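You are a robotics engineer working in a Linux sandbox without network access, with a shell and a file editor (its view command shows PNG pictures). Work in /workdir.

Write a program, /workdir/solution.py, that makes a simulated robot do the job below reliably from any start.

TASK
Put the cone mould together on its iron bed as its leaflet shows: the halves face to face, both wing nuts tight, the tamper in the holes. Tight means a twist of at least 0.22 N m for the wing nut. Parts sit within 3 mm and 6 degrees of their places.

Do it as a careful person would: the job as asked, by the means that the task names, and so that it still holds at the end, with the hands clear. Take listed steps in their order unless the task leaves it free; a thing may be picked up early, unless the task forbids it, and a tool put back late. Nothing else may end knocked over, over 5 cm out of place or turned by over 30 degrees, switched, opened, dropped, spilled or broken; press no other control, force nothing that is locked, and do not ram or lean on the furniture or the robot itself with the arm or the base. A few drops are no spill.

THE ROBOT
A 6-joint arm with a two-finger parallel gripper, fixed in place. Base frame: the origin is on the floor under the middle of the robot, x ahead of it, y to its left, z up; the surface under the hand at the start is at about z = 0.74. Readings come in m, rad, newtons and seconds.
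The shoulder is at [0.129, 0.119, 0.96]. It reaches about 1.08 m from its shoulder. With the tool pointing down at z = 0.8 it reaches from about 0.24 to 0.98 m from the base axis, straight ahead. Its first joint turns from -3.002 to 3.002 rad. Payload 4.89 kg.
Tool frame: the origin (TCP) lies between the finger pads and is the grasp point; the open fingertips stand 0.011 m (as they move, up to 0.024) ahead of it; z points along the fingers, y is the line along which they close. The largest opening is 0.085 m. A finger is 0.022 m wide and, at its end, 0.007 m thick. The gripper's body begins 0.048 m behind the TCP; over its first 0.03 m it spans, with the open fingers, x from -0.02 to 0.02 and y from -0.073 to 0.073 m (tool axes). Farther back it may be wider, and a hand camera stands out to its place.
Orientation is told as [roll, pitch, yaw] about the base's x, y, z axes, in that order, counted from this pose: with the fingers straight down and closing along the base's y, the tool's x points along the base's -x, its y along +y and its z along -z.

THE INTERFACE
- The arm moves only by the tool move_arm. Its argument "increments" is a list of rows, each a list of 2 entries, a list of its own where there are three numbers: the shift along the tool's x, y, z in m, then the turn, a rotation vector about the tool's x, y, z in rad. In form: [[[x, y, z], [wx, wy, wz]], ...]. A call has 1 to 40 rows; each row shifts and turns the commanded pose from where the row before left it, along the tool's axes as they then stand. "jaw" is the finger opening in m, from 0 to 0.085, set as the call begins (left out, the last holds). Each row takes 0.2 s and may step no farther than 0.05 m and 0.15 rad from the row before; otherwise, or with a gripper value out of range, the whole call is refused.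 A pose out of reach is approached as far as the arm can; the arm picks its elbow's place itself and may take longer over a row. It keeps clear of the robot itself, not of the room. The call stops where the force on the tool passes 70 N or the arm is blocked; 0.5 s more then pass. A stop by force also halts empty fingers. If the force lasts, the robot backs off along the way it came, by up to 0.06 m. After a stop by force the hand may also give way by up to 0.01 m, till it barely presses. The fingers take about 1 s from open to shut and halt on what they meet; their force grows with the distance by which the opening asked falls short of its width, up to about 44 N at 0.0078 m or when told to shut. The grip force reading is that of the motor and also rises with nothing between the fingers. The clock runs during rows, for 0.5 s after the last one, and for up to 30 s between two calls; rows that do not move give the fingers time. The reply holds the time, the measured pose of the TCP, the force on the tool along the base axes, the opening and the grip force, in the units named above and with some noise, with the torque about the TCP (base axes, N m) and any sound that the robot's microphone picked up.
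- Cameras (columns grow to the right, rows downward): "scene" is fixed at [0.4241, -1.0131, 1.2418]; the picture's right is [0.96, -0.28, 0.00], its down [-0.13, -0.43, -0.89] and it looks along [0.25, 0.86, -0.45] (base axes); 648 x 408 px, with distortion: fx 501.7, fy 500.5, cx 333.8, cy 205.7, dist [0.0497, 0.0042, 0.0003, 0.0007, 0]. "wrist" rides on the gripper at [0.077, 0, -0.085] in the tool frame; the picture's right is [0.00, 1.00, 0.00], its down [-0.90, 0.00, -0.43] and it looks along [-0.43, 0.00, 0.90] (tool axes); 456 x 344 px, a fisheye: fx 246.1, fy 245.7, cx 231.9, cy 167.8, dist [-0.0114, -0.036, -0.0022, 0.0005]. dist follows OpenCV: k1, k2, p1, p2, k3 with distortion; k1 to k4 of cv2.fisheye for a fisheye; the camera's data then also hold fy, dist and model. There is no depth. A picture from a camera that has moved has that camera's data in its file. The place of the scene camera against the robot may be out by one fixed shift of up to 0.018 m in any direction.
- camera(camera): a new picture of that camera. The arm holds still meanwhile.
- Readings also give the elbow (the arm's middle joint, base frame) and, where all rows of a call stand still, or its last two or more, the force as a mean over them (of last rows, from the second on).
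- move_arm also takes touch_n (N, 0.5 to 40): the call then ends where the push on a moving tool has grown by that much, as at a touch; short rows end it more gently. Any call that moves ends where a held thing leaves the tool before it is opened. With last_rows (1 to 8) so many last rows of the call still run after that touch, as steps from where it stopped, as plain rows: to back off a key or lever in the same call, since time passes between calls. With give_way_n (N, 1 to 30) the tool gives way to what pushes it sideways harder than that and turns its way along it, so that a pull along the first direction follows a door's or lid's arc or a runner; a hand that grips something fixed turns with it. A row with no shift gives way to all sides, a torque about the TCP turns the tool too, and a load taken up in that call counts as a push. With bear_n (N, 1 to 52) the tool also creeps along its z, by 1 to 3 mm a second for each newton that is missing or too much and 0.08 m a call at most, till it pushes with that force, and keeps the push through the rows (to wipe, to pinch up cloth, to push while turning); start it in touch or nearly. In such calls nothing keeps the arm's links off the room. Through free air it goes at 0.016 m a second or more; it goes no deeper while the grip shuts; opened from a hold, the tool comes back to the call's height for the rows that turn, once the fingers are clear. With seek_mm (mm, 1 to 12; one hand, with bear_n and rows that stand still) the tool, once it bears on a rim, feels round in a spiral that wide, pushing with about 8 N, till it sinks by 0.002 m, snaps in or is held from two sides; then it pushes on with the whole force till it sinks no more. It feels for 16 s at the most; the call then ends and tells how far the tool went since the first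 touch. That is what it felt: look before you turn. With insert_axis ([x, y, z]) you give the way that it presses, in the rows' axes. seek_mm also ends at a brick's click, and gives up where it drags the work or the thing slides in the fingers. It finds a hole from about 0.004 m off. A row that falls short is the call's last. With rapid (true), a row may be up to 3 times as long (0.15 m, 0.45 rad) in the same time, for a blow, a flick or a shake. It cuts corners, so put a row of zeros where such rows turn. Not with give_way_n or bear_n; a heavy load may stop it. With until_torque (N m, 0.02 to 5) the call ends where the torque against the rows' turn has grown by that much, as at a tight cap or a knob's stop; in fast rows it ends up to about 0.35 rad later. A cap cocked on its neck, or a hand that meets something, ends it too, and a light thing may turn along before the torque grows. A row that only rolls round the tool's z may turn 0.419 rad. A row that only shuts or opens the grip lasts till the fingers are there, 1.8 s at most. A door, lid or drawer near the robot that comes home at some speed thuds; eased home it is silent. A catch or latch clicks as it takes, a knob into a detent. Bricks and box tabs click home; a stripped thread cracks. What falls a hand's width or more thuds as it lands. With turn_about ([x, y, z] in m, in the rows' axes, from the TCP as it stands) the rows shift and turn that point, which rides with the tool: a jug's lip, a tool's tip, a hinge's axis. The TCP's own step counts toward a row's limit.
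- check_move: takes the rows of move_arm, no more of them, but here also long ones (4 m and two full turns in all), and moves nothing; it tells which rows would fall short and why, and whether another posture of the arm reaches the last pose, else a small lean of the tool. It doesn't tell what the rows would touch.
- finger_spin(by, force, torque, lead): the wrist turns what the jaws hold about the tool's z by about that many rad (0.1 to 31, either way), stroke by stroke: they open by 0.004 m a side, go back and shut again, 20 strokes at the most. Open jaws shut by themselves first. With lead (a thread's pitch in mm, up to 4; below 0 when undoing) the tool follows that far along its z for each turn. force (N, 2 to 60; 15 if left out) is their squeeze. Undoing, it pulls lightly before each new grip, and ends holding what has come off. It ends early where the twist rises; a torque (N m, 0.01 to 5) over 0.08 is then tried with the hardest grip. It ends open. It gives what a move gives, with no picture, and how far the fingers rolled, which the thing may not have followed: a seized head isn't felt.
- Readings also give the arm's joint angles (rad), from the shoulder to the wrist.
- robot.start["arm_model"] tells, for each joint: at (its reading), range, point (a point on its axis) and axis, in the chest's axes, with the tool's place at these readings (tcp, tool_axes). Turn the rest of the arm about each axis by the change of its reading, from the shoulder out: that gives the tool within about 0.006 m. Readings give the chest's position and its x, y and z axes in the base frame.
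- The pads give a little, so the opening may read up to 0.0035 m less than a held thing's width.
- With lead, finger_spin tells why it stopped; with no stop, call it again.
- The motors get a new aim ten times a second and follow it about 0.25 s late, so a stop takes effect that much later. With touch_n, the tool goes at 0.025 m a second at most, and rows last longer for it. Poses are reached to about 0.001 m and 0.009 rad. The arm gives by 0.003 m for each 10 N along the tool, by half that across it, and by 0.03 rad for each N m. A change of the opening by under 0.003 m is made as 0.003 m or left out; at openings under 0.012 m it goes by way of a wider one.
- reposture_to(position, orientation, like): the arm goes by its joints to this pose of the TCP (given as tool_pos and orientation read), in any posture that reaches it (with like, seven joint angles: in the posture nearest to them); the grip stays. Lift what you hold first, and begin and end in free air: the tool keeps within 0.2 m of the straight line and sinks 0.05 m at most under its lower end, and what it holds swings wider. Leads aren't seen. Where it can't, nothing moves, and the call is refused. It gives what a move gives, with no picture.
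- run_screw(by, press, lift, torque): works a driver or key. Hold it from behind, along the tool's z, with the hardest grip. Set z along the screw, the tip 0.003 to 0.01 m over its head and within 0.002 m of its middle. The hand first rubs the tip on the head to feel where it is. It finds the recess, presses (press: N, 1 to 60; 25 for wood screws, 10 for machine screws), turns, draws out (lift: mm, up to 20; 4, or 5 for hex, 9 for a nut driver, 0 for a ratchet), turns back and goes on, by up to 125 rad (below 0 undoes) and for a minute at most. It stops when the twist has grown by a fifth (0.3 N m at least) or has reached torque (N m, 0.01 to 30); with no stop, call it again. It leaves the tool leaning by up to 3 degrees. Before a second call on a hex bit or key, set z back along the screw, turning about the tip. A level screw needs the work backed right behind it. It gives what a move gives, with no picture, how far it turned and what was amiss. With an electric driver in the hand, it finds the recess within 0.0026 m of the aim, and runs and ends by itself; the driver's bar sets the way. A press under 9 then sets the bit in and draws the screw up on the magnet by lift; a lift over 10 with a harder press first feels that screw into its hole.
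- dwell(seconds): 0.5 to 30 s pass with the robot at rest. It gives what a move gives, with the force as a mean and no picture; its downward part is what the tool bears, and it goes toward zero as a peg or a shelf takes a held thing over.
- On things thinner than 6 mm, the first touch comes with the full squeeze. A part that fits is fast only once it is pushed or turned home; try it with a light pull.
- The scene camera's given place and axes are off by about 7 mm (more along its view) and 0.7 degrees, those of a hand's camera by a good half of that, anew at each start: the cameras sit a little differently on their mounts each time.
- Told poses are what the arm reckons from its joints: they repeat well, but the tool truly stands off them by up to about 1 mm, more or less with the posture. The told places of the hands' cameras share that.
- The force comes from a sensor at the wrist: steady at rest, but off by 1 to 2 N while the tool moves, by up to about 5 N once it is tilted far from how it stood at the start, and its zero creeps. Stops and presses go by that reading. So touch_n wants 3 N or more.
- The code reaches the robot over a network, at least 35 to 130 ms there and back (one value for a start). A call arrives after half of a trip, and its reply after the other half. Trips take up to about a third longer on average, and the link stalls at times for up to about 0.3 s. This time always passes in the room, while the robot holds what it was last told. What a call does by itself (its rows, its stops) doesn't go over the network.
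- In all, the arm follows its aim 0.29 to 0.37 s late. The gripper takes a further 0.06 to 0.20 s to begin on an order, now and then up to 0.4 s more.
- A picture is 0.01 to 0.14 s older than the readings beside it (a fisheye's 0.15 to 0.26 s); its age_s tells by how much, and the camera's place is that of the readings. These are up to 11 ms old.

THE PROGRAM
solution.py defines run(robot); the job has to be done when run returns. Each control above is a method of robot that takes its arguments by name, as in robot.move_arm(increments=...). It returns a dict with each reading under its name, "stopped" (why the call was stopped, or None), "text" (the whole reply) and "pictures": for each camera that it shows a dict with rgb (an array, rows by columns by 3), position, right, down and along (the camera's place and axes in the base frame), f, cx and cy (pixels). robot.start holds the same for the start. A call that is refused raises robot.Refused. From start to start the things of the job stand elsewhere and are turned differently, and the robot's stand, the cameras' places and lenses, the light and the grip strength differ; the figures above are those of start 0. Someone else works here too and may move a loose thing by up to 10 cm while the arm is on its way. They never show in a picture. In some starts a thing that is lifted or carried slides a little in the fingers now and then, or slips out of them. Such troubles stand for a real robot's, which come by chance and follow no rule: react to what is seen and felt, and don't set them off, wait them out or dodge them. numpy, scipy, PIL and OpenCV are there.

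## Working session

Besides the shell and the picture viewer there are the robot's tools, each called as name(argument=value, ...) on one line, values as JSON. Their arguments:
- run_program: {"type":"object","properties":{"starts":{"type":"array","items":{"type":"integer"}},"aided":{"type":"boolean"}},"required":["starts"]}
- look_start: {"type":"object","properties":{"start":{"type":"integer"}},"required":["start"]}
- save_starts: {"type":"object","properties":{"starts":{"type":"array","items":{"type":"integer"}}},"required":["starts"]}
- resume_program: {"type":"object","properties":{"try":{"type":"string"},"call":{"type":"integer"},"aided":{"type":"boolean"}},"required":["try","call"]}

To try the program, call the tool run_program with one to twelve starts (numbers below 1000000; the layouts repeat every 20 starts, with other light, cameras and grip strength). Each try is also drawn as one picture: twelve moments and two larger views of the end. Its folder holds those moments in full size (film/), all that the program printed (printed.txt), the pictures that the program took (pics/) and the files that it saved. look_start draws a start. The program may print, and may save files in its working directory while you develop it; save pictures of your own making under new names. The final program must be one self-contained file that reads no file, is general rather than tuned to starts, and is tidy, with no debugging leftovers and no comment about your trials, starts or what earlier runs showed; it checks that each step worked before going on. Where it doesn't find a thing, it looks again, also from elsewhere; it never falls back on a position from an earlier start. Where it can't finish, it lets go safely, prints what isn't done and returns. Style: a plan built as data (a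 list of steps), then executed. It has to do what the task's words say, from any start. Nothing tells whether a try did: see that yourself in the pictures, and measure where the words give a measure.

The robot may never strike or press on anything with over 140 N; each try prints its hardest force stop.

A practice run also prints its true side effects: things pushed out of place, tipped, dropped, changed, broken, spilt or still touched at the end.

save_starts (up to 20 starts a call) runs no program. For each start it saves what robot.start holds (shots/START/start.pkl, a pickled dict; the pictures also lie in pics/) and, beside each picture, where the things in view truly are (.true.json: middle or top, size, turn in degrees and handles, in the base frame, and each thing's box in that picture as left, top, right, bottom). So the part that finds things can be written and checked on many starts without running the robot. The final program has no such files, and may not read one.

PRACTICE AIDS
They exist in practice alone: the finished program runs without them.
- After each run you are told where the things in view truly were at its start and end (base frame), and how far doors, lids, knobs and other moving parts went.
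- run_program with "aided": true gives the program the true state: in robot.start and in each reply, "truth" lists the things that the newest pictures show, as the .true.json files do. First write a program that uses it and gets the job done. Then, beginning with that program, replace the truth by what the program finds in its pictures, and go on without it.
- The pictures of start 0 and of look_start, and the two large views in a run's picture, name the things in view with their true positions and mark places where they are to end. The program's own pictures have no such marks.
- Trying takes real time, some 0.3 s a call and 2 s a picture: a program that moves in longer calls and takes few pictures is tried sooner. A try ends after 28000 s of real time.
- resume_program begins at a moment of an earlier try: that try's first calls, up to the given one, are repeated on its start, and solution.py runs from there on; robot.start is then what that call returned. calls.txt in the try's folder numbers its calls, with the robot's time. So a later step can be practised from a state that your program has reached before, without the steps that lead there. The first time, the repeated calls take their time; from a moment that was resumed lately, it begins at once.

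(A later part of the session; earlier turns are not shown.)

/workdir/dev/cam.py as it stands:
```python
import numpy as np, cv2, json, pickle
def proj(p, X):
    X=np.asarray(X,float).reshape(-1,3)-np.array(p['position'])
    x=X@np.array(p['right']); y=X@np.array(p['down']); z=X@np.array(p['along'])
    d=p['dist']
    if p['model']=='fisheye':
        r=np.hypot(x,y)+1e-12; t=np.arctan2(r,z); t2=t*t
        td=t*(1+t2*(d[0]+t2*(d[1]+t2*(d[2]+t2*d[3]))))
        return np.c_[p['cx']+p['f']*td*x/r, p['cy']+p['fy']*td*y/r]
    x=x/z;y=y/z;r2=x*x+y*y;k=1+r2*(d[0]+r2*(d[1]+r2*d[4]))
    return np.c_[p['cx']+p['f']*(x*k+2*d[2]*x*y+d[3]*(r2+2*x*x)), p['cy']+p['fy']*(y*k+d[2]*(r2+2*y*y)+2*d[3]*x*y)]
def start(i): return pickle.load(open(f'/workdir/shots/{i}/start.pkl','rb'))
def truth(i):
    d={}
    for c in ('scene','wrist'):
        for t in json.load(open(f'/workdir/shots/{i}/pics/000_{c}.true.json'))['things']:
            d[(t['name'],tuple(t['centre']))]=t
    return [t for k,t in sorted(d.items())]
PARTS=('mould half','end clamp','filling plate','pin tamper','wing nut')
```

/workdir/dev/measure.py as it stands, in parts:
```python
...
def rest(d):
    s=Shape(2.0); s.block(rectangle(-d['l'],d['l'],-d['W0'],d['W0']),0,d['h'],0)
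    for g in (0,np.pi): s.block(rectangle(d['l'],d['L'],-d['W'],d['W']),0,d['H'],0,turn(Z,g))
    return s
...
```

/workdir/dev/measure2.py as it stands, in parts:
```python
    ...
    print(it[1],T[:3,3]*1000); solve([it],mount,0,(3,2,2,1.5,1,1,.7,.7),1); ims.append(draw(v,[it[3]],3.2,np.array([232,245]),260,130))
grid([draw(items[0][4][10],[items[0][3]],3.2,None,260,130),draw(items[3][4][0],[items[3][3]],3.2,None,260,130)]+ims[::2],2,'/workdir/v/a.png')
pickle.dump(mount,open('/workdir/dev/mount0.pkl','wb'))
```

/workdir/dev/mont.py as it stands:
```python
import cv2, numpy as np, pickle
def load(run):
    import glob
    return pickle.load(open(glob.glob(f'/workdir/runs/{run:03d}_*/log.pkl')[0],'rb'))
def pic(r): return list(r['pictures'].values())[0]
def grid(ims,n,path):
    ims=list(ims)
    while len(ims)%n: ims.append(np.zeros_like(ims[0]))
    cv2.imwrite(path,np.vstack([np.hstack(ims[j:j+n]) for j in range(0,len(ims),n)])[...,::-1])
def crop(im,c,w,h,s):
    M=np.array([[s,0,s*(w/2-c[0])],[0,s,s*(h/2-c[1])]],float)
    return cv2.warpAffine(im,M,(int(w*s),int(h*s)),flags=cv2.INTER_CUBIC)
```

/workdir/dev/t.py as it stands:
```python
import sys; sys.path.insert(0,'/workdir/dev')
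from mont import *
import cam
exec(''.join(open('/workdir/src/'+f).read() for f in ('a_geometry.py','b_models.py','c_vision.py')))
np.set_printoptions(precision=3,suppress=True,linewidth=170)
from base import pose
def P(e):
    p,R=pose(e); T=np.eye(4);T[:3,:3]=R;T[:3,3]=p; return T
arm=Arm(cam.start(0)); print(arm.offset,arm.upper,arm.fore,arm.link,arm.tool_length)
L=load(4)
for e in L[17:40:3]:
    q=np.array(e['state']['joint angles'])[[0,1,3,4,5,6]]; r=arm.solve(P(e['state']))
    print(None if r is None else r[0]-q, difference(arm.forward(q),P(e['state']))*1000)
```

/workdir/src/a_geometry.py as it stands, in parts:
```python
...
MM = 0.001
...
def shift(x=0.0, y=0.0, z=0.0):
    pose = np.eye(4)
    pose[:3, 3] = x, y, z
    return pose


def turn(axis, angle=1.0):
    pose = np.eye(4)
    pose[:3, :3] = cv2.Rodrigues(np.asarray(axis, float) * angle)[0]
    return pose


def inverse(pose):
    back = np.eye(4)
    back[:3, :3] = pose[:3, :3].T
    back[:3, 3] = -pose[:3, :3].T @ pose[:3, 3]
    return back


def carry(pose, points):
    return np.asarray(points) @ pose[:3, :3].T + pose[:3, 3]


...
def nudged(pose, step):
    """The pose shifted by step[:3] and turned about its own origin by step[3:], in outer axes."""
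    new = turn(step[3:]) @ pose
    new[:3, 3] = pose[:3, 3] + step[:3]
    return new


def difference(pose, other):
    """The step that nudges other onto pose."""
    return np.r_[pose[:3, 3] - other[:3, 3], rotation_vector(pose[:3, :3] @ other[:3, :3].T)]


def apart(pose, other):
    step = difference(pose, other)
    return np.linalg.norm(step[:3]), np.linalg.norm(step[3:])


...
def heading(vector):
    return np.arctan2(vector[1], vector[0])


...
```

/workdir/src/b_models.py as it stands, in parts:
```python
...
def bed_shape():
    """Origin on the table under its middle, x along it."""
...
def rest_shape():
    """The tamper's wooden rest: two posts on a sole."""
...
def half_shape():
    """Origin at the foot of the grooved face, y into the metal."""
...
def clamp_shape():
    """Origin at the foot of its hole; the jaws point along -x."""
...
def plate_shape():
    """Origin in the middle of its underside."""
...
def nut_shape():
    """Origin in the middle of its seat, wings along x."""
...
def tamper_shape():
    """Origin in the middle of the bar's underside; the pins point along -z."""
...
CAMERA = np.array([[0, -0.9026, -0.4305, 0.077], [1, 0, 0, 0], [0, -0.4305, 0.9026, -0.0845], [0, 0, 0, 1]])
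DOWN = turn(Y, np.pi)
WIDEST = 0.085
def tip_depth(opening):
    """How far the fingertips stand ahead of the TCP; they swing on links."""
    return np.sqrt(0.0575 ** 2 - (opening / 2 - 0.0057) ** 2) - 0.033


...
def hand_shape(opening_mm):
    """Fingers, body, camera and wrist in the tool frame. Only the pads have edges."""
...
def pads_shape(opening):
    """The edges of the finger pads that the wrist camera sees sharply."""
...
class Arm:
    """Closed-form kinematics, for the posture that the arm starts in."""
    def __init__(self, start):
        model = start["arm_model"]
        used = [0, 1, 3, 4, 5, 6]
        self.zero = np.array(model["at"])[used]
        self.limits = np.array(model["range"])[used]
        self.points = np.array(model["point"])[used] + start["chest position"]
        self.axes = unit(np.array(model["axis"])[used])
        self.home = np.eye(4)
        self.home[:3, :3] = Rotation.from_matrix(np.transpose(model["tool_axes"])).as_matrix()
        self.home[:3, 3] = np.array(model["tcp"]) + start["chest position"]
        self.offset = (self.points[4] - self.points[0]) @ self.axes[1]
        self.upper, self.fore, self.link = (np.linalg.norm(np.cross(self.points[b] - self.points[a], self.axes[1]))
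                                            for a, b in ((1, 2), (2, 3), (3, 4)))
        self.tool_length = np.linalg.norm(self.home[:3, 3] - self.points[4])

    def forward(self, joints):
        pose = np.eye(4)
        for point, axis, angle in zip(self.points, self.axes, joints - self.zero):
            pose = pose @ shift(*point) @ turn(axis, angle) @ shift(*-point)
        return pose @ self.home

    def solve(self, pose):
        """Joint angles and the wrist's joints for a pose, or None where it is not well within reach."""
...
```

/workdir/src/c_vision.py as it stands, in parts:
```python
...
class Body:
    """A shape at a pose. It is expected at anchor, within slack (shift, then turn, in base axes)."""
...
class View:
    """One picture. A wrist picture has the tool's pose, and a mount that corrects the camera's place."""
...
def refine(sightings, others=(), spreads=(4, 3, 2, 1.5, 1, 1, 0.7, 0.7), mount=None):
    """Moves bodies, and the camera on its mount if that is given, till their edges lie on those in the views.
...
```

```bash
cd /workdir; python - <<'E'
s=open('src/b_models.py').read()
old=s[s.index("        self.offset = (self.points[4]"):s.index("    def forward")]
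new='''        wrist = self.points[4] + self.axes[4] * ((self.points[5] - self.points[4]) @ self.axes[4])
        self.offset = (wrist - self.points[0]) @ self.axes[1]
        self.upper, self.fore, self.link = np.linalg.norm(
            np.cross(np.diff([*self.points[1:4], wrist], axis=0), self.axes[1]), axis=1)
        self.tool_length = np.linalg.norm(self.home[:3, 3] - wrist)

'''
s=s.replace(old,new)
open('src/b_models.py','w').write(s)
E
export OPENBLAS_NUM_THREADS=1; python dev/t.py
```

```text
0.1339885992290601 0.4250018633789272 0.39200390836458043 0.09999913101289193 0.24205002298434777
[-0.001  0.001  0.001  0.001 -0.001 -0.   ] [ 0.537  0.579  1.274 -1.209 -0.485  0.919]
[ 0.     0.001 -0.001 -0.001  0.001 -0.001] [-0.124  0.176  0.116  0.186 -0.707 -1.087]
[ 0.    -0.     0.    -0.    -0.001  0.   ] [-0.206 -0.55   0.05  -1.236  0.161 -0.099]
[ 0.001 -0.    -0.    -0.001 -0.     0.   ] [ 0.04  -0.612 -0.057 -0.61  -0.492 -0.323]
[-0.    -0.001  0.    -0.001  0.001 -0.   ] [ 0.368  0.111 -0.185  0.176 -1.277 -0.213]
[ 0.001 -0.001  0.001  0.002 -0.001  0.   ] [-0.21  -0.461 -0.344  0.504  1.659 -0.788]
[ 0.    -0.     0.002  0.002 -0.     0.001] [ 0.17  -0.5    0.677 -0.331 -0.029  0.692]
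[-0.001 -0.001  0.001  0.002 -0.001  0.002] [ 0.23   0.52  -0.344  0.054  2.137  2.695]
```

```bash
cd /workdir; cat > src/d_hand.py <<'E'


# ------------------------------------------------------------------ moving the hand

class Hand:
    """The arm, the gripper and the wrist camera, driven by poses of the TCP."""

    def __init__(self, robot):
        self.robot, self.arm, self.mount = robot, Arm(robot.start), np.eye(4)
        self.note(robot.start)

    def note(self, reply):
        self.reply, self.opening, self.force = reply, reply["width"], np.array(reply["wrist_force"])
        self.pose = shift(*reply["tool_pos"])
        self.pose[:3, :3] = Rotation.from_euler("xyz", reply["orientation"]).as_matrix() @ DOWN[:3, :3]

    def rows(self, rows, **options):
        """Runs rows of shift and turn in the tool's axes. True if nothing stopped them."""
        rows = [[list(map(float, row[:3])), list(map(float, row[3:]))] for row in rows]
        for first in range(0, len(rows), 40):
            self.note(self.robot.move_arm(increments=rows[first:first + 40], **options))
            if self.reply["stopped"]:
                return False
        return True

    def move(self, *poses, stride=0.04, swing=0.13, still=0, **options):
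        """Goes through the poses in straight lines."""
        rows, at = [], self.pose
        for pose in poses:
            step = difference(pose, at)
            count = int(max(np.linalg.norm(step[:3]) / stride, np.linalg.norm(step[3:]) / swing)) + 1
            for _ in range(count):
                rows.append((step.reshape(2, 3) @ at[:3, :3]).ravel() / count)
                at = nudged(at, step / count)
        return self.rows(rows + [np.zeros(6)] * still, **options)

    def settle(self, pose, back=8 * MM, within=0.3 * MM, tries=4):
        """Comes down to the pose, over again till the joints' friction is made up for."""
        for _ in range(tries):
            self.move(shift(z=back) @ pose, pose, stride=0.008, still=1)
            off, askew = apart(self.pose, pose)
            if off < within and askew < 10 * within:
                break

    def jaws(self, opening, wait=2):
        self.rows([np.zeros(6)] * wait, jaw=float(np.clip(opening, 0, WIDEST)))

    def weigh(self):
        """The mean force on the tool at rest."""
        self.note(self.robot.dwell(seconds=0.5))
        return self.force

    def look(self):
        view = View(self.robot.camera(camera="wrist")["pictures"]["wrist"], self.pose, self.mount)
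        view.opening = self.opening
        view.blockers = [Body(hand_shape(round(self.opening / MM)), self.pose)]
        return view
E
cat > dev/build.sh <<'E'
#!/bin/bash
# usage: build.sh extra.py
cd /workdir; cat src/a_geometry.py src/b_models.py src/c_vision.py src/d_hand.py "$@" > solution.py
E
chmod +x dev/build.sh
cat > dev/x_common.py <<'E'

import pickle
np.set_printoptions(precision=2,suppress=True,linewidth=170)
SH=dict(bed=bed_shape(),rest=rest_shape(),half=half_shape(),clamp=clamp_shape(),plate=plate_shape(),nut=nut_shape(),tamper=tamper_shape())
FLAT=np.array([.02,.02,.001,.003,.003,.5])
LOG=[]
def from_truth(t):
    T=shift(*t['centre'])@turn(Z,np.radians(t['yaw'])); n=t['name']
    if n=='mould half': return Body(SH['half'],T@shift(0,-.008,-.023),FLAT)
    if n=='end clamp': return Body(SH['clamp'],T@shift(.0155,0,-.017),FLAT)
    if n=='filling plate': return Body(SH['plate'],T@shift(0,0,-.005),FLAT)
    if n=='wing nut': return Body(SH['nut'],T@turn(X,np.pi/2)@shift(z=-.011),FLAT*[1,1,1,20,20,1])
    if n=='pin tamper': return Body(SH['tamper'],T@turn(X,np.pi/2)@shift(z=.008),FLAT*[1,1,1,20,20,1])
def show(T): return f"{T[:3,3]*1000} {np.degrees(Rotation.from_matrix(T[:3,:3]).as_euler('xyz'))}"
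def eye(target,dist,yaw,lean=0.0):
    T=turn(Z,yaw)@DOWN@turn(Y,lean)
    T[:3,3]=np.array(target)-carry(T@CAMERA,[0,0,dist]); return T
def say(h,tag): print(tag,'t',h.reply['time'],h.pose[:3,3]*1000,np.array(h.reply['orientation']).round(3).tolist(),'F',h.force,'T',h.reply['wrist_torque'],'w',h.opening,'g',h.reply['grasp_force'],h.reply['stopped'],[l for l in h.reply['text'].split('\n') if not any(l.startswith(k) for k in ('time','tool_pos','orientation','wrist_','width','grasp_f','joint','elbow','chest','stopped in','truth'))])
def snap(h,tag,scene=False):
    v=View(h.robot.camera(camera='scene')['pictures']['scene']) if scene else h.look()
    LOG.append(dict(tag=tag,picture=v.picture,tool=v.tool,opening=h.opening,mount=h.mount.copy())); pickle.dump(LOG,open('log.pkl','wb')); return v
def goto(h,T,z=0.93):
    up=lambda P:shift(z=max(0,z-P[2,3]))@P
    a,b=h.arm.solve(up(h.pose)),h.arm.solve(up(T))
    if a is None or b is None: return h.move(up(h.pose),up(T),T,still=2)
    n=int(np.abs(b[0]-a[0]).max()/0.12)+1
    return h.move(up(h.pose),*[h.arm.forward(a[0]+(b[0]-a[0])*k/n) for k in range(1,n)],up(T),T,still=2)
def setup(robot):
    h=Hand(robot); W={k:[] for k in SH}
    seen=set()
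    for t in robot.start['truth']:
        b=from_truth(t)
        if b and tuple(t['centre']) not in seen:
            seen.add(tuple(t['centre'])); W[[k for k in SH if SH[k] is b.shape][0]].append(b)
    W['bed']=[Body(SH['bed'],shift(.775,-.340,.74)@turn(Z,np.pi/2),FLAT)]
    W['rest']=[Body(SH['rest'],shift(.775,-.16,.74),FLAT)]
    return h,W
def in_hand(v):
    u=View(v.picture,np.eye(4),v.mount); u.blockers=[Body(v.blockers[0].shape,np.eye(4))]; return u
def calibrate(h,W):
    bed=W['bed'][0]; views=[]; allb=sum(W.values(),[])
    for yaw,lean in ((0,0),(1.5,0),(-1.5,0),(0.7,-0.3)):
        goto(h,eye(bed.pose[:3,3]+[0,0,.02],0.25,yaw,lean),0.9); views.append(snap(h,'cal'))
    pads=Body(pads_shape(h.opening),np.eye(4),np.full(6,1e-5))
    pv=[View(v.picture,np.eye(4),h.mount) for v in views]
    print(refine({bed:views},allb,(8,6,4,3,2)).values())
    print(refine({bed:views,pads:pv},allb,(3,2,2,1.5,1,1,.7,.7),h.mount).values())
    print('mount',difference(h.mount,np.eye(4))*1000,'bed',show(bed.pose))
def regard(h,W,b,yaw,dist=0.17):
    allb=sum(W.values(),[]); c=carry(b.pose,b.shape.skin.mean(0))
    goto(h,eye(c,dist,yaw),0.88); v=snap(h,'regard'); old=b.pose
    print('regard',list(refine({b:[v]},allb,(8,6,4,3,2,1.5,1,1,.7)).values()),show(b.pose),difference(b.pose,old)*1000)
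def grip(contact,closing,lean=0.0,depth=0.02,width=0.02):
    # tool pose in the part's frame: tips `depth` beyond the contact, down the part's z
    return shift(*contact)@turn(Z,closing)@DOWN@turn(Y,lean)@shift(z=depth-tip_depth(width))
def best(h,cands):
    ok=[(abs(h.arm.solve(T)[0][5]),i) for i,T in enumerate(cands) if h.arm.solve(T) is not None]
    return min(ok)[1]
E
cat > dev/x1.py <<'E'
def run(robot):
    h,W=setup(robot); calibrate(h,W); bed=W['bed'][0]; allb=sum(W.values(),[])
    for k,half in enumerate(W['half']):
        goal=bed.pose@turn(Z,np.pi*k)@(shift(0,0.0,.014) if k==0 else shift(0,.019,.020))
        gs=[grip((0,.008,.046),a,0,.022,.016) for a in (0,np.pi)]
        cost=[max(abs(h.arm.solve(T@g)[0][5]) if h.arm.solve(T@g) else 9 for T in (half.pose,goal)) for g in gs]; g=gs[int(np.argmin(cost))]
        T=half.pose@g; regard(h,W,half,heading(-T[:3,0])); T=half.pose@g
        h.move(shift(z=.05)@T,jaw=.04); h.move(T,stride=.015,still=1); say(h,'at'); print(h.weigh())
        h.jaws(0,1); say(h,'shut'); held=inverse(h.pose)@half.pose; snap(h,'shut')
        h.move(shift(z=.03)@h.pose,stride=.01); print('weight',h.weigh())
        goto(h,shift(z=.05)@goal@inverse(held),0.9); v=snap(h,'hover')
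        hb=Body(half.shape,held,np.array([.003,.0005,.003,.01,.05,.01])); print(refine({hb:[in_hand(v)]}).values(),difference(hb.pose,held)*1000)
        half.pose=h.pose@hb.pose; old=bed.pose; bed.anchor=old; print(refine({bed:[v]},allb,(2,1.5,1,1,.7)).values(),difference(bed.pose,old)*1000)
        goal=bed.pose@turn(Z,np.pi*k)@(shift(0,-0.001,.014) if k==0 else shift(0,.019,.020)); T=goal@inverse(hb.pose)
        h.settle(shift(z=.009)@T); say(h,'settled'); print(difference(h.pose,T)*1000); snap(h,'settled')
        h.move(shift(z=-.012)@h.pose,stride=.002,touch_n=5); say(h,'touch'); print(difference(h.pose,T)*1000,h.weigh())
        h.jaws(.021,3); say(h,'open'); h.move(shift(z=.06)@h.pose,stride=.015,still=2); half.pose=goal; half.anchor=goal; v=snap(h,'placed'); snap(h,'placed',1)
        print(refine({half:[v]},allb).values(),show(inverse(bed.pose)@half.pose))
    T=bed.pose@grip((0,0,.024),0 if h.pose[:3,1]@bed.pose[:3,1]>0 else np.pi,0,0,.032)
    h.move(shift(z=.06)@T,jaw=.08,still=3); h.settle(T)
    for w in (.066,.056,.046,.038,0):
        h.jaws(w,2); say(h,'squeeze'); snap(h,'squeeze')
    h.jaws(.042,3); say(h,'open'); h.jaws(0,2); say(h,'again'); h.jaws(.042,3)
    h.move(shift(z=.07)@h.pose,stride=.015,still=2,jaw=.085); v=snap(h,'both'); snap(h,'both',1)
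    for k,half in enumerate(W['half']): half.pose=half.anchor=bed.pose@turn(Z,np.pi*k)@shift(z=.014)
    print(refine({b:[v] for b in W['half']+[bed]},allb).values())
    for half in W['half']: print(show(inverse(bed.pose)@half.pose))
    pickle.dump((h.mount,{k:[b.pose for b in v] for k,v in W.items()}),open('state.pkl','wb'))
E
dev/build.sh dev/x_common.py dev/x1.py
```

```text
(no output)
```

run_program(starts=[0], aided=true)

```text
start 0: the program ran to its end; ended at 122 s after 73 calls; force stops 0; side effects: none; picture: runs/006_start0/film.png
truly, at the start (base frame, m): mould half middle [0.864, -0.247, 0.763], turned -113.0 degrees; end clamp middle [0.668, -0.332, 0.757], turned 66.0 degrees; mould half middle [0.68, -0.062, 0.763], turned 178.0 degrees; end clamp middle [0.865, -0.431, 0.757], turned -178.0 degrees; filling plate middle [0.571, -0.45, 0.745], turned -81.0 degrees; pin tamper middle [0.571, -0.141, 0.749], turned 88.0 degrees; wing nut middle [0.724, -0.508, 0.748], turned -52.0 degrees; wing nut middle [0.677, -0.409, 0.748], turned 125.0 degrees; cork middle [0.57, 0.0, 0.75], turned -90.0 degrees; match holder middle [0.645, 0.04, 0.768], turned -90.0 degrees; cork middle [0.57, 0.06, 0.75], turned -90.0 degrees; cork middle [0.57, 0.12, 0.75], turned -90.0 degrees; brass burner middle [0.645, 0.14, 0.768], turned -90.0 degrees; sliding lid middle [0.765, 0.047, 0.75], turned -90.0 degrees; cork middle [0.57, 0.18, 0.75], turned -90.0 degrees
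truly, at the end (base frame, m): mould half middle [0.767, -0.34, 0.777], turned 90.0 degrees; end clamp middle [0.668, -0.332, 0.757], turned 66.0 degrees; mould half middle [0.783, -0.34, 0.777], turned -90.0 degrees; end clamp middle [0.865, -0.431, 0.757], turned -178.0 degrees; filling plate middle [0.571, -0.45, 0.745], turned -81.0 degrees; pin tamper middle [0.571, -0.141, 0.749], turned 88.0 degrees; wing nut middle [0.724, -0.508, 0.748], turned -52.0 degrees; wing nut middle [0.677, -0.409, 0.748], turned 125.0 degrees; mould leaflet middle [1.022, -0.302, 0.873], turned -88.0 degrees; sliding lid middle [0.765, 0.047, 0.75], turned -90.0 degrees; cork middle [0.57, 0.0, 0.75], turned -90.0 degrees; match holder middle [0.645, 0.04, 0.768], turned -90.0 degrees
5 10.39]
at t 64.5 [679.4 -62.1 787.2] [0.0, -0.002, -0.024] F [0.1 0.8 0.6] T [-0.11, 0.02, 0.02] w 0.0405 g 0.1 None []
[-0.1  0.9  1. ]
shut t 67.1 [679.4 -62.  787.2] [0.0, -0.004, -0.023] F [0.6 1.4 1. ] T [-0.1, 0.28, -0.03] w 0.016 g 44.1 None ['mean force: [-0.03, 1.04, 0.74]']
weight [-0.1 -0.4 -6.1]
dict_values([np.float64(0.7628081574666864)]) [ 0.07 -0.15 -0.11 -3.02 -0.37  1.17]
dict_values([np.float64(0.6880690031883197)]) [ 0.14 -0.05 -0.14  0.43 -0.96 -1.77]
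settled t 82.5 [ 801.5 -340.4  815.9] [-0.007, 0.0, 1.571] F [ 0.5  1.3 -5.9] T [-0.19, 0.09, 0.0] w 0.016 g 43.5 None []
[-0.37  0.17  9.14 -1.32 -1.23 -4.1 ]
touch t 85.0 [ 801.9 -340.4  807.3] [-0.005, 0.0, 1.571] F [ 0.6  0.1 -4.9] T [0.0, 0.12, 0.01] w 0.016 g 43.6 stopped in row 7: the force on the tool changed by as much as was asked; the commanded pose now lies on the row's line, as far along as the tool got []
[ 0.03  0.17  0.54 -1.32  0.77 -4.1 ] [ 0.2 -0.1 -5.2]
open t 87.6 [ 801.7 -340.5  807.2] [-0.007, 0.0, 1.571] F [-0.6  0.1  0.3] T [-0.01, -0.08, 0.0] w 0.0216 g 0.1 None ['mean force: [-0.28, 0.09, -0.4]']
dict_values([np.float64(0.9208263573132993)]) [ -0.21 -19.44  20.58] [ -0.03   0.06 179.85]
squeeze t 99.7 [ 775.3 -340.6  786.9] [0.0, -0.004, 1.578] F [ 2.3 -0.4  0.1] T [0.09, -0.03, 0.0] w 0.0665 g 1.4 None ['mean force: [1.7, -0.27, 0.49]']
squeeze t 101.1 [ 775.3 -340.5  786.1] [-0.002, -0.004, 1.578] F [ 2.3 -0.1  0.5] T [0.0, 0.01, 0.0] w 0.0568 g 0.8 None ['mean force: [2.21, -0.06, 0.73]']
squeeze t 102.7 [ 774.2 -340.2  785.8] [-0.004, -0.004, 1.578] F [-0.3  0.5 -1.1] T [-0.08, 0.12, -0.01] w 0.0467 g 0.3 None ['mean force: [0.63, 0.15, -0.13]']
squeeze t 104.4 [ 775.4 -340.7  786.6] [-0.003, 0.005, 1.576] F [1.9 0.3 1.5] T [-0.11, 0.02, -0.04] w 0.0381 g 1.3 None ['mean force: [1.17, 0.26, 1.15]']
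squeeze t 110.4 [ 774.8 -340.6  786.7] [-0.003, 0.005, 1.576] F [-1.   1.2 -0.2] T [-0.26, 0.11, -0.07] w 0.032 g 44.1 None ['mean force: [-2.04, 0.83, 1.29]']
open t 112.0 [ 774.8 -340.6  786.7] [-0.003, 0.005, 1.576] F [ 0.3 -0.2  0.7] T [0.05, 0.05, -0.02] w 0.0423 g 0.0 None ['mean force: [-0.09, -0.17, 0.84]']
again t 118.0 [ 774.7 -340.6  786.8] [-0.005, 0.005, 1.574] F [ 1.  -0.1 -1.1] T [-0.02, 0.08, 0.02] w 0.032 g 43.5 None ['mean force: [-0.3, -0.02, 0.32]']
dict_values([np.float64(0.5464445747928375), np.float64(0.5945352861044229), np.float64(0.6585050746051132)])
[-0.07  0.47 14.38] [-0.11 -0.09  0.15]
[-0.    0.05 14.05] [   0.05    0.09 -179.84]
```

```bash
cd /workdir; head -22 runs/006_start0/printed.txt; tail -5 runs/006_start0/calls.txt; cat > dev/sheet.py <<'E'
import sys; sys.path.insert(0,'/workdir/dev')
from mont import *
# sheet.py run [tags or indices] ; crops around the fingers
run=int(sys.argv[1]); L=load(run); sel=sys.argv[2].split(',') if len(sys.argv)>2 else None
w,h,s,n=[float(x) for x in sys.argv[3].split(',')] if len(sys.argv)>3 else (300,230,1.6,3)
ims=[]
for i,e in enumerate(L):
    if sel and sel!=['all'] and not (e['tag'] in sel or str(i) in sel): continue
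    p=e['picture']; c=(232,225) if p['model']=='fisheye' else (float(sys.argv[4]),float(sys.argv[5])) if len(sys.argv)>4 else (410,260)
    im=crop(p['rgb'],c,w,h,s) if p['model']=='fisheye' else crop(p['rgb'],c,w/1.5,h/1.5,s*1.5)
    im=cv2.resize(im,(int(w*s),int(h*s)))
    cv2.putText(im,f"{i} {e['tag']}",(4,16),0,.55,(255,255,0),1,cv2.LINE_AA); ims.append(im)
grid(ims,int(n),'/workdir/v/a.png'); print(len(ims),[(i,e['tag']) for i,e in enumerate(L)])
E
python dev/sheet.py 6 5,6,7,8,13,14,15,17,19,20,22,23
```

```text
dict_values([np.float64(0.7693538270443017)])
dict_values([np.float64(0.6396088015234362), np.float64(0.904837126413915)])
mount [-0.57  1.02  0.79 -2.4   0.93 -1.04] bed [ 775.2  -340.07  739.39] [-0.09  0.07 90.04]
regard [np.float64(0.8665417231869545)] [ 856.69 -244.41  739.47] [  -0.01    0.05 -112.41] [ 0.05 -0.53 -0.53  0.87 -0.22 10.34]
at t 28.4 [ 863.7 -247.3  787.1] [0.009, 0.003, 1.18] F [0.5 0.4 0.3] T [-0.06, 0.08, 0.0] w 0.0405 g 0.2 None []
[0.3 0.7 0.4]
shut t 31.0 [ 863.9 -247.4  787.3] [0.009, 0.003, 1.18] F [ 0.9 -0.3  0.9] T [0.02, 0.05, 0.0] w 0.016 g 43.8 None ['mean force: [0.66, 0.23, 0.55]']
weight [-0.2  0.1 -6.6]
dict_values([np.float64(0.7318927689283745)]) [-0.45  0.11 -0.11 -2.01 -5.6   3.75]
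dict_values([np.float64(0.48504295624908317)]) [-0.13 -0.08 -0.32 -0.05  0.08  2.75]
settled t 47.8 [ 768.1 -339.8  809.3] [0.014, 0.01, -1.567] F [-0.3 -0.1 -6.2] T [0.03, -0.03, 0.0] w 0.016 g 43.8 None []
[-0.06  0.16  8.5   1.87 -5.6  -3.73]
touch t 50.1 [ 768.5 -339.7  801.5] [0.012, 0.007, -1.567] F [ 0.1 -0.3 -4.2] T [-0.05, 0.04, -0.01] w 0.016 g 43.7 stopped in row 7: the force on the tool changed by as much as was asked; the commanded pose now lies on the row's line, as far along as the tool got []
[ 0.34  0.26  0.7  -1.14 -3.62 -3.71] [-0.4 -0.1 -4.2]
open t 52.7 [ 768.  -339.6  801.5] [0.012, 0.009, -1.56] F [ 0.8 -0.8  0.2] T [0.1, 0.13, 0.0] w 0.0204 g 0.0 None ['mean force: [0.38, -0.35, -0.47]']
dict_values([np.float64(0.902467193164993)]) [-0.06 -1.44 14.44] [-0.01  0.06 -0.19]
regard [np.float64(0.768871799074992)] [680.23 -53.89 739.36] [ -0.02   0.08 178.6 ] [-0.05  0.11 -0.64  0.24 -1.45 10.39]
at t 64.5 [679.4 -62.1 787.2] [0.0, -0.002, -0.024] F [0.1 0.8 0.6] T [-0.11, 0.02, 0.02] w 0.0405 g 0.1 None []
[-0.1  0.9  1. ]
shut t 67.1 [679.4 -62.  787.2] [0.0, -0.004, -0.023] F [0.6 1.4 1. ] T [-0.1, 0.28, -0.03] w 0.016 g 44.1 None ['mean force: [-0.03, 1.04, 0.74]']
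weight [-0.1 -0.4 -6.1]
dict_values([np.float64(0.7628081574666864)]) [ 0.07 -0.15 -0.11 -3.02 -0.37  1.17]
69 118.0 s move_arm
70 119.5 s move_arm
71 121.6 s move_arm
72 121.7 s camera
73 121.8 s camera
11 [(0, 'cal'), (1, 'cal'), (2, 'cal'), (3, 'cal'), (4, 'regard'), (5, 'shut'), (6, 'hover'), (7, 'settled'), (8, 'placed'), (9, 'placed'), (10, 'regard'), (11, 'shut'), (12, 'hover'), (13, 'settled'), (14, 'placed'), (15, 'placed'), (16, 'squeeze'), (17, 'squeeze'), (18, 'squeeze'), (19, 'squeeze'), (20, 'squeeze'), (21, 'both'), (22, 'both')]
```

View /workdir/v/a.png

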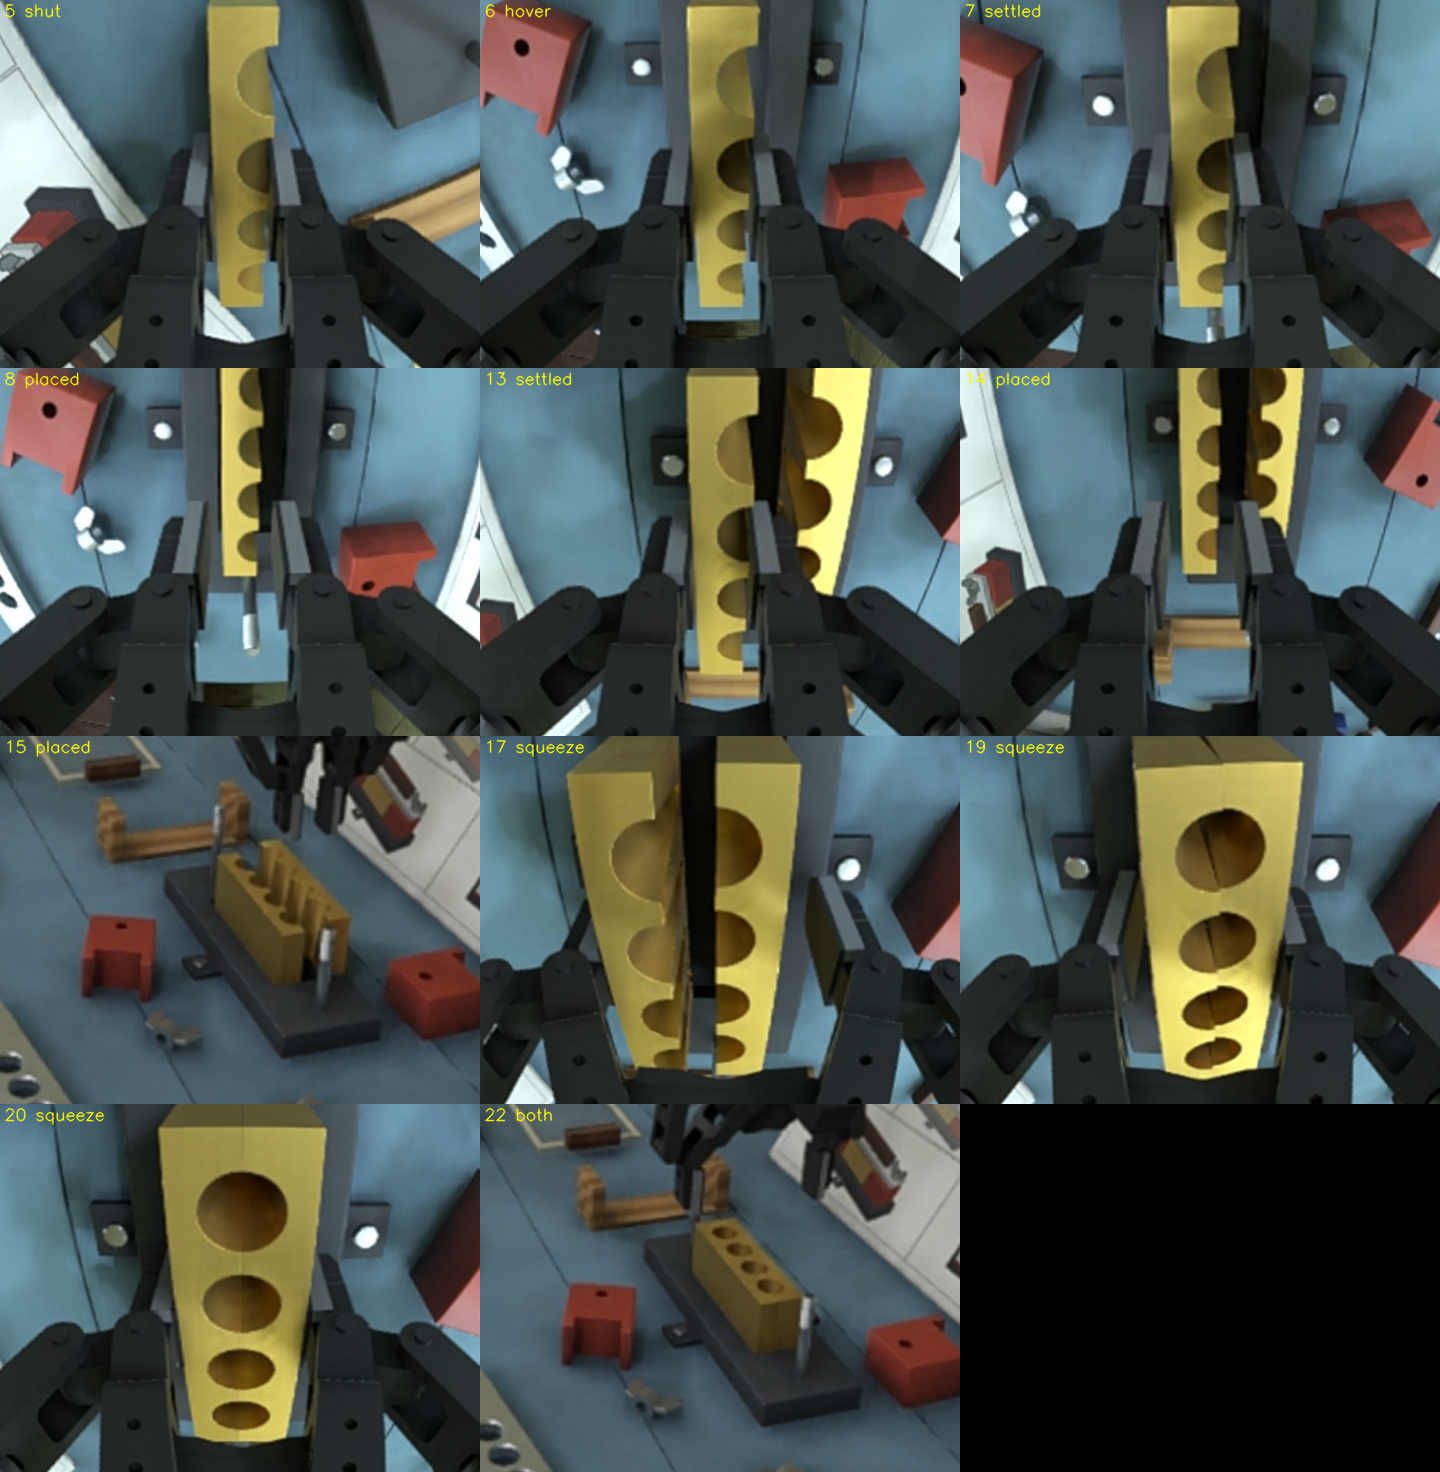

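```bash
cd /workdir; cat > dev/state.py <<'E'
import pickle,sys,glob,numpy as np
m,W=pickle.load(open(glob.glob(f'/workdir/runs/{int(sys.argv[1]):03d}_*/state.pkl')[0],'rb'))
open('/workdir/dev/x_state.py','w').write(f"\nSTATE={ (m.tolist(),{k:[p.tolist() for p in v] for k,v in W.items()}) !r}\n"+'''
def restore(robot):
    h=Hand(robot); h.mount[:]=STATE[0]
    return h,{k:[Body(SH[k],np.array(p),FLAT*([1,1,1,20,20,1] if k in ('nut','tamper') else 1)) for p in v] for k,v in STATE[1].items()}
def store(h,W): pickle.dump((h.mount,{k:[b.pose for b in v] for k,v in W.items()}),open('state.pkl','wb'))
''')
E
python dev/state.py 6
cat > dev/x2.py <<'E'
def fetch(h,W,b,gs,goal,opening,lift=.05):
    cost=[max(abs(h.arm.solve(T@g)[0][5]) if h.arm.solve(T@g) else 9 for T in (b.pose,goal)) for g in gs]; g=gs[int(np.argmin(cost))]
    T=b.pose@g; regard(h,W,b,heading(-T[:3,0])); T=b.pose@g
    h.move(shift(z=.05)@T,jaw=opening); h.move(T,stride=.015,still=1); print(h.weigh())
    h.jaws(0,1); say(h,'shut'); held=inverse(h.pose)@b.pose
    h.move(shift(z=.03)@h.pose,stride=.01); print('weight',h.weigh())
    goto(h,shift(z=lift)@goal@inverse(held),0.92); v=snap(h,'hover')
    hb=Body(b.shape,held,np.array([.003,.0005,.003,.01,.05,.01])); print(refine({hb:[in_hand(v)]}).values(),difference(hb.pose,held)*1000)
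    bed=W['bed'][0]; b.pose=h.pose@hb.pose; old=bed.pose; bed.anchor=old; print(refine({bed:[v]},sum(W.values(),[]),(2,1.5,1,1,.7)).values(),difference(bed.pose,old)*1000)
    return hb.pose
def run(robot):
    h,W=restore(robot); bed=W['bed'][0]; allb=sum(W.values(),[])
    for k,b in enumerate(W['clamp']):
        rel=turn(Z,np.pi*k)@shift(.088,0,.020)
        held=fetch(h,W,b,[grip((-.010,0,.034),a,0,.02,.048) for a in (0,np.pi)],bed.pose@rel,.07,.075)
        T=bed.pose@rel@inverse(held)
        h.settle(shift(z=.066)@T); say(h,'settled'); print(difference(h.pose,T)*1000); snap(h,'settled')
        for z in (.055,.044,.034,.010,-.002):
            ok=h.move(shift(z=z-(h.pose[2,3]-T[2,3]))@h.pose,stride=.003,touch_n=6); say(h,'down'); print(difference(h.pose,T)*1000,h.weigh()); snap(h,'down')
            if not ok: break
        h.jaws(.056,3); say(h,'open'); h.move(shift(z=.07)@h.pose,stride=.015,still=2); b.pose=b.anchor=bed.pose@rel; v=snap(h,'placed'); snap(h,'placed',1)
        print(refine({b:[v]},allb).values(),show(inverse(bed.pose)@b.pose))
    store(h,W)
E
dev/build.sh dev/x_common.py dev/x_state.py dev/x2.py
```

```text
(no output)
```

resume_program(try="006_start0", call=71)

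```text
start 0: the program ran to its end; ended at 209 s after 68 calls; force stops 0; side effects: none; picture: runs/007_start0/film.png
truly, at the start (base frame, m): mould half middle [0.864, -0.247, 0.763], turned -113.0 degrees; end clamp middle [0.668, -0.332, 0.757], turned 66.0 degrees; mould half middle [0.68, -0.062, 0.763], turned 178.0 degrees; end clamp middle [0.865, -0.431, 0.757], turned -178.0 degrees; filling plate middle [0.571, -0.45, 0.745], turned -81.0 degrees; pin tamper middle [0.571, -0.141, 0.749], turned 88.0 degrees; wing nut middle [0.724, -0.508, 0.748], turned -52.0 degrees; wing nut middle [0.677, -0.409, 0.748], turned 125.0 degrees; cork middle [0.57, 0.0, 0.75], turned -90.0 degrees; match holder middle [0.645, 0.04, 0.768], turned -90.0 degrees; cork middle [0.57, 0.06, 0.75], turned -90.0 degrees; cork middle [0.57, 0.12, 0.75], turned -90.0 degrees; brass burner middle [0.645, 0.14, 0.768], turned -90.0 degrees; sliding lid middle [0.765, 0.047, 0.75], turned -90.0 degrees; cork middle [0.57, 0.18, 0.75], turned -90.0 degrees
truly, at the end (base frame, m): mould half middle [0.767, -0.34, 0.777], turned 90.0 degrees; end clamp middle [0.775, -0.267, 0.777], turned 90.0 degrees; mould half middle [0.783, -0.34, 0.777], turned -90.0 degrees; end clamp middle [0.775, -0.413, 0.777], turned -90.0 degrees; filling plate middle [0.571, -0.45, 0.745], turned -81.0 degrees; pin tamper middle [0.571, -0.141, 0.749], turned 88.0 degrees; wing nut middle [0.724, -0.508, 0.748], turned -52.0 degrees; wing nut middle [0.677, -0.409, 0.748], turned 125.0 degrees; mould leaflet middle [1.022, -0.302, 0.873], turned -88.0 degrees
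 F [ 0.3  0.8 -2. ] T [-0.1, 0.05, 0.0] w 0.0479 g 42.5 None []
[-0.23  0.18 33.76  2.04 -0.46 -2.68] [ 0.   0.5 -1.9]
down t 158.8 [ 775.1 -260.8  805. ] [0.001, -0.002, -1.575] F [ 0.1 -0.5 -1.5] T [0.07, 0.04, 0.0] w 0.0479 g 43.2 None []
[-0.13  0.48  9.76  2.04 -0.46 -2.68] [-0.2 -0.3 -1.3]
down t 161.6 [ 775.2 -261.   794.7] [0.0, 0.0, -1.575] F [-1.6  0.4  2. ] T [0.05, -0.16, -0.02] w 0.0479 g 43.2 None []
[-0.03  0.28 -0.54  4.04  0.53 -2.68] [-1.2  0.   3. ]
open t 164.6 [ 775.3 -261.1  794.1] [0.0, 0.0, -1.575] F [-0.1  0.4  0.8] T [-0.05, -0.02, 0.0] w 0.0564 g 0.1 None ['mean force: [-0.23, 0.35, 0.85]']
dict_values([np.float64(0.7692037323068028)]) [88.72 -0.13 20.29] [ 0.   -0.05 -0.06]
regard [np.float64(0.7553870969549059)] [ 849.23 -431.48  739.96] [  -0.      0.04 -177.71] [-0.28  0.06 -0.04  0.1  -0.75  5.05]
[ 0.3 -0.4  0.3]
shut t 176.8 [ 858.6 -430.9  774.9] [0.002, 0.005, 0.042] F [ 0.4  0.1 -0.3] T [-0.05, 0.03, 0.02] w 0.0479 g 43.3 None ['mean force: [0.22, -0.07, -0.03]']
weight [ 0.4  0.4 -2.3]
dict_values([np.float64(0.8077286183466267)]) [-0.63  0.16  0.78  1.04  9.61 -1.54]
dict_values([np.float64(0.6824152782748141)]) [ 0.63 -0.89 -0.2   0.11 -1.39 -1.52]
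settled t 189.5 [ 776.1 -420.7  861.1] [-0.002, -0.007, 1.571] F [ 0.1 -0.3 -1.6] T [0.05, 0.02, -0.01] w 0.0479 g 44.0 None []
[ 0.2  -0.07 65.86  3.69 -0.89 -0.96]
down t 191.2 [ 775.9 -420.5  850.8] [-0.002, -0.007, 1.571] F [-0.2  0.4 -1.1] T [0.01, 0.07, -0.01] w 0.0479 g 42.9 None []
[-0.    0.13 55.56  3.69 -0.89 -0.96] [ 0.3  0.3 -1.8]
down t 194.1 [ 775.9 -420.2  839. ] [0.0, -0.007, 1.571] F [-0.5 -0.2 -1.3] T [0.04, -0.06, 0.0] w 0.0479 g 43.1 None []
[-0.    0.43 43.76  3.68  1.11 -0.95] [-0.1  0.3 -1.2]
down t 196.8 [ 775.5 -420.   828.9] [0.0, -0.007, 1.572] F [-1.1  1.  -1.2] T [-0.08, 0.05, 0.05] w 0.0479 g 43.5 None []
[-0.4   0.63 33.66  3.68  1.11  0.05] [-0.9  0.9 -1.6]
down t 200.4 [ 775.6 -419.9  805.4] [0.0, -0.007, 1.571] F [ 0.   0.4 -1. ] T [-0.06, 0.01, -0.01] w 0.0479 g 43.2 None []
[-0.3   0.73 10.16  3.68  1.11 -0.95] [ 0.2  0.2 -1.4]
down t 203.3 [ 775.9 -419.8  795.1] [0.0, -0.003, 1.571] F [0.9 0.1 1.8] T [-0.08, 0.15, 0.01] w 0.0479 g 43.4 None []
[-0.    0.83 -0.14 -0.32  1.1  -0.95] [0.  0.4 3.1]
open t 206.5 [ 775.7 -419.7  795.2] [0.0, -0.007, 1.571] F [ 0.2 -0.1  0.4] T [0.01, 0.05, 0.0] w 0.0564 g 0.0 None ['mean force: [0.05, -0.15, -0.05]']
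dict_values([np.float64(0.7958955983511077)]) [-87.96   0.23  20.64] [ -0.     0.03 179.85]
```

```bash
cd /workdir; head -14 runs/007_start0/printed.txt; tail -3 runs/007_start0/calls.txt; python dev/sheet.py 7 1,2,3,5,8,9,12,13,19
```

```text
regard [np.float64(0.834036368177047)] [ 673.89 -318.28  739.18] [-0.01 -0.08 66.2 ] [-0.42 -0.44 -0.82  1.1  -0.75  3.47]
[0.2 0.  0.4]
shut t 135.8 [ 670.2 -326.8  774.7] [0.0, 0.005, -1.992] F [-0.4  1.2  1.2] T [-0.03, 0.04, -0.01] w 0.0479 g 43.1 None ['mean force: [-0.03, 0.26, 0.73]']
weight [-0.4  0.4 -2.2]
dict_values([np.float64(0.6588657820072599)]) [ 0.12  0.05  0.1  -1.9   7.1   2.08]
dict_values([np.float64(0.6957340209354275)]) [ 0.14 -0.18  0.44 -1.02 -0.13  1.16]
settled t 148.2 [ 775.2 -261.2  861.1] [0.001, -0.002, -1.575] F [ 0.6 -0.1 -2.1] T [0.02, 0.11, 0.0] w 0.0479 g 43.5 None []
[-0.03  0.08 65.86  2.04 -0.46 -2.68]
down t 149.8 [ 775.3 -261.3  850.2] [0.001, -0.002, -1.575] F [ 0.1  0.1 -1.5] T [-0.01, 0.03, -0.01] w 0.0479 g 43.0 None []
[ 0.07 -0.02 54.96  2.04 -0.46 -2.68] [ 0.4  0.4 -1.6]
down t 152.5 [ 775.7 -261.3  839.1] [0.001, -0.002, -1.575] F [ 0.4  0.9 -1.6] T [-0.12, 0.08, 0.0] w 0.0479 g 43.1 None []
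[ 0.47 -0.02 43.86  2.04 -0.46 -2.68] [ 0.3  1.1 -1.7]
down t 155.3 [ 775.  -261.1  829. ] [0.001, -0.002, -1.575] F [ 0.3  0.8 -2. ] T [-0.1, 0.05, 0.0] w 0.0479 g 42.5 None []
[-0.23  0.18 33.76  2.04 -0.46 -2.68] [ 0.   0.5 -1.9]
137 208.6 s move_arm
138 208.7 s camera
139 208.8 s camera
9 [(0, 'regard'), (1, 'hover'), (2, 'settled'), (3, 'down'), (4, 'down'), (5, 'down'), (6, 'down'), (7, 'down'), (8, 'placed'), (9, 'placed'), (10, 'regard'), (11, 'hover'), (12, 'settled'), (13, 'down'), (14, 'down'), (15, 'down'), (16, 'down'), (17, 'down'), (18, 'placed'), (19, 'placed')]
```

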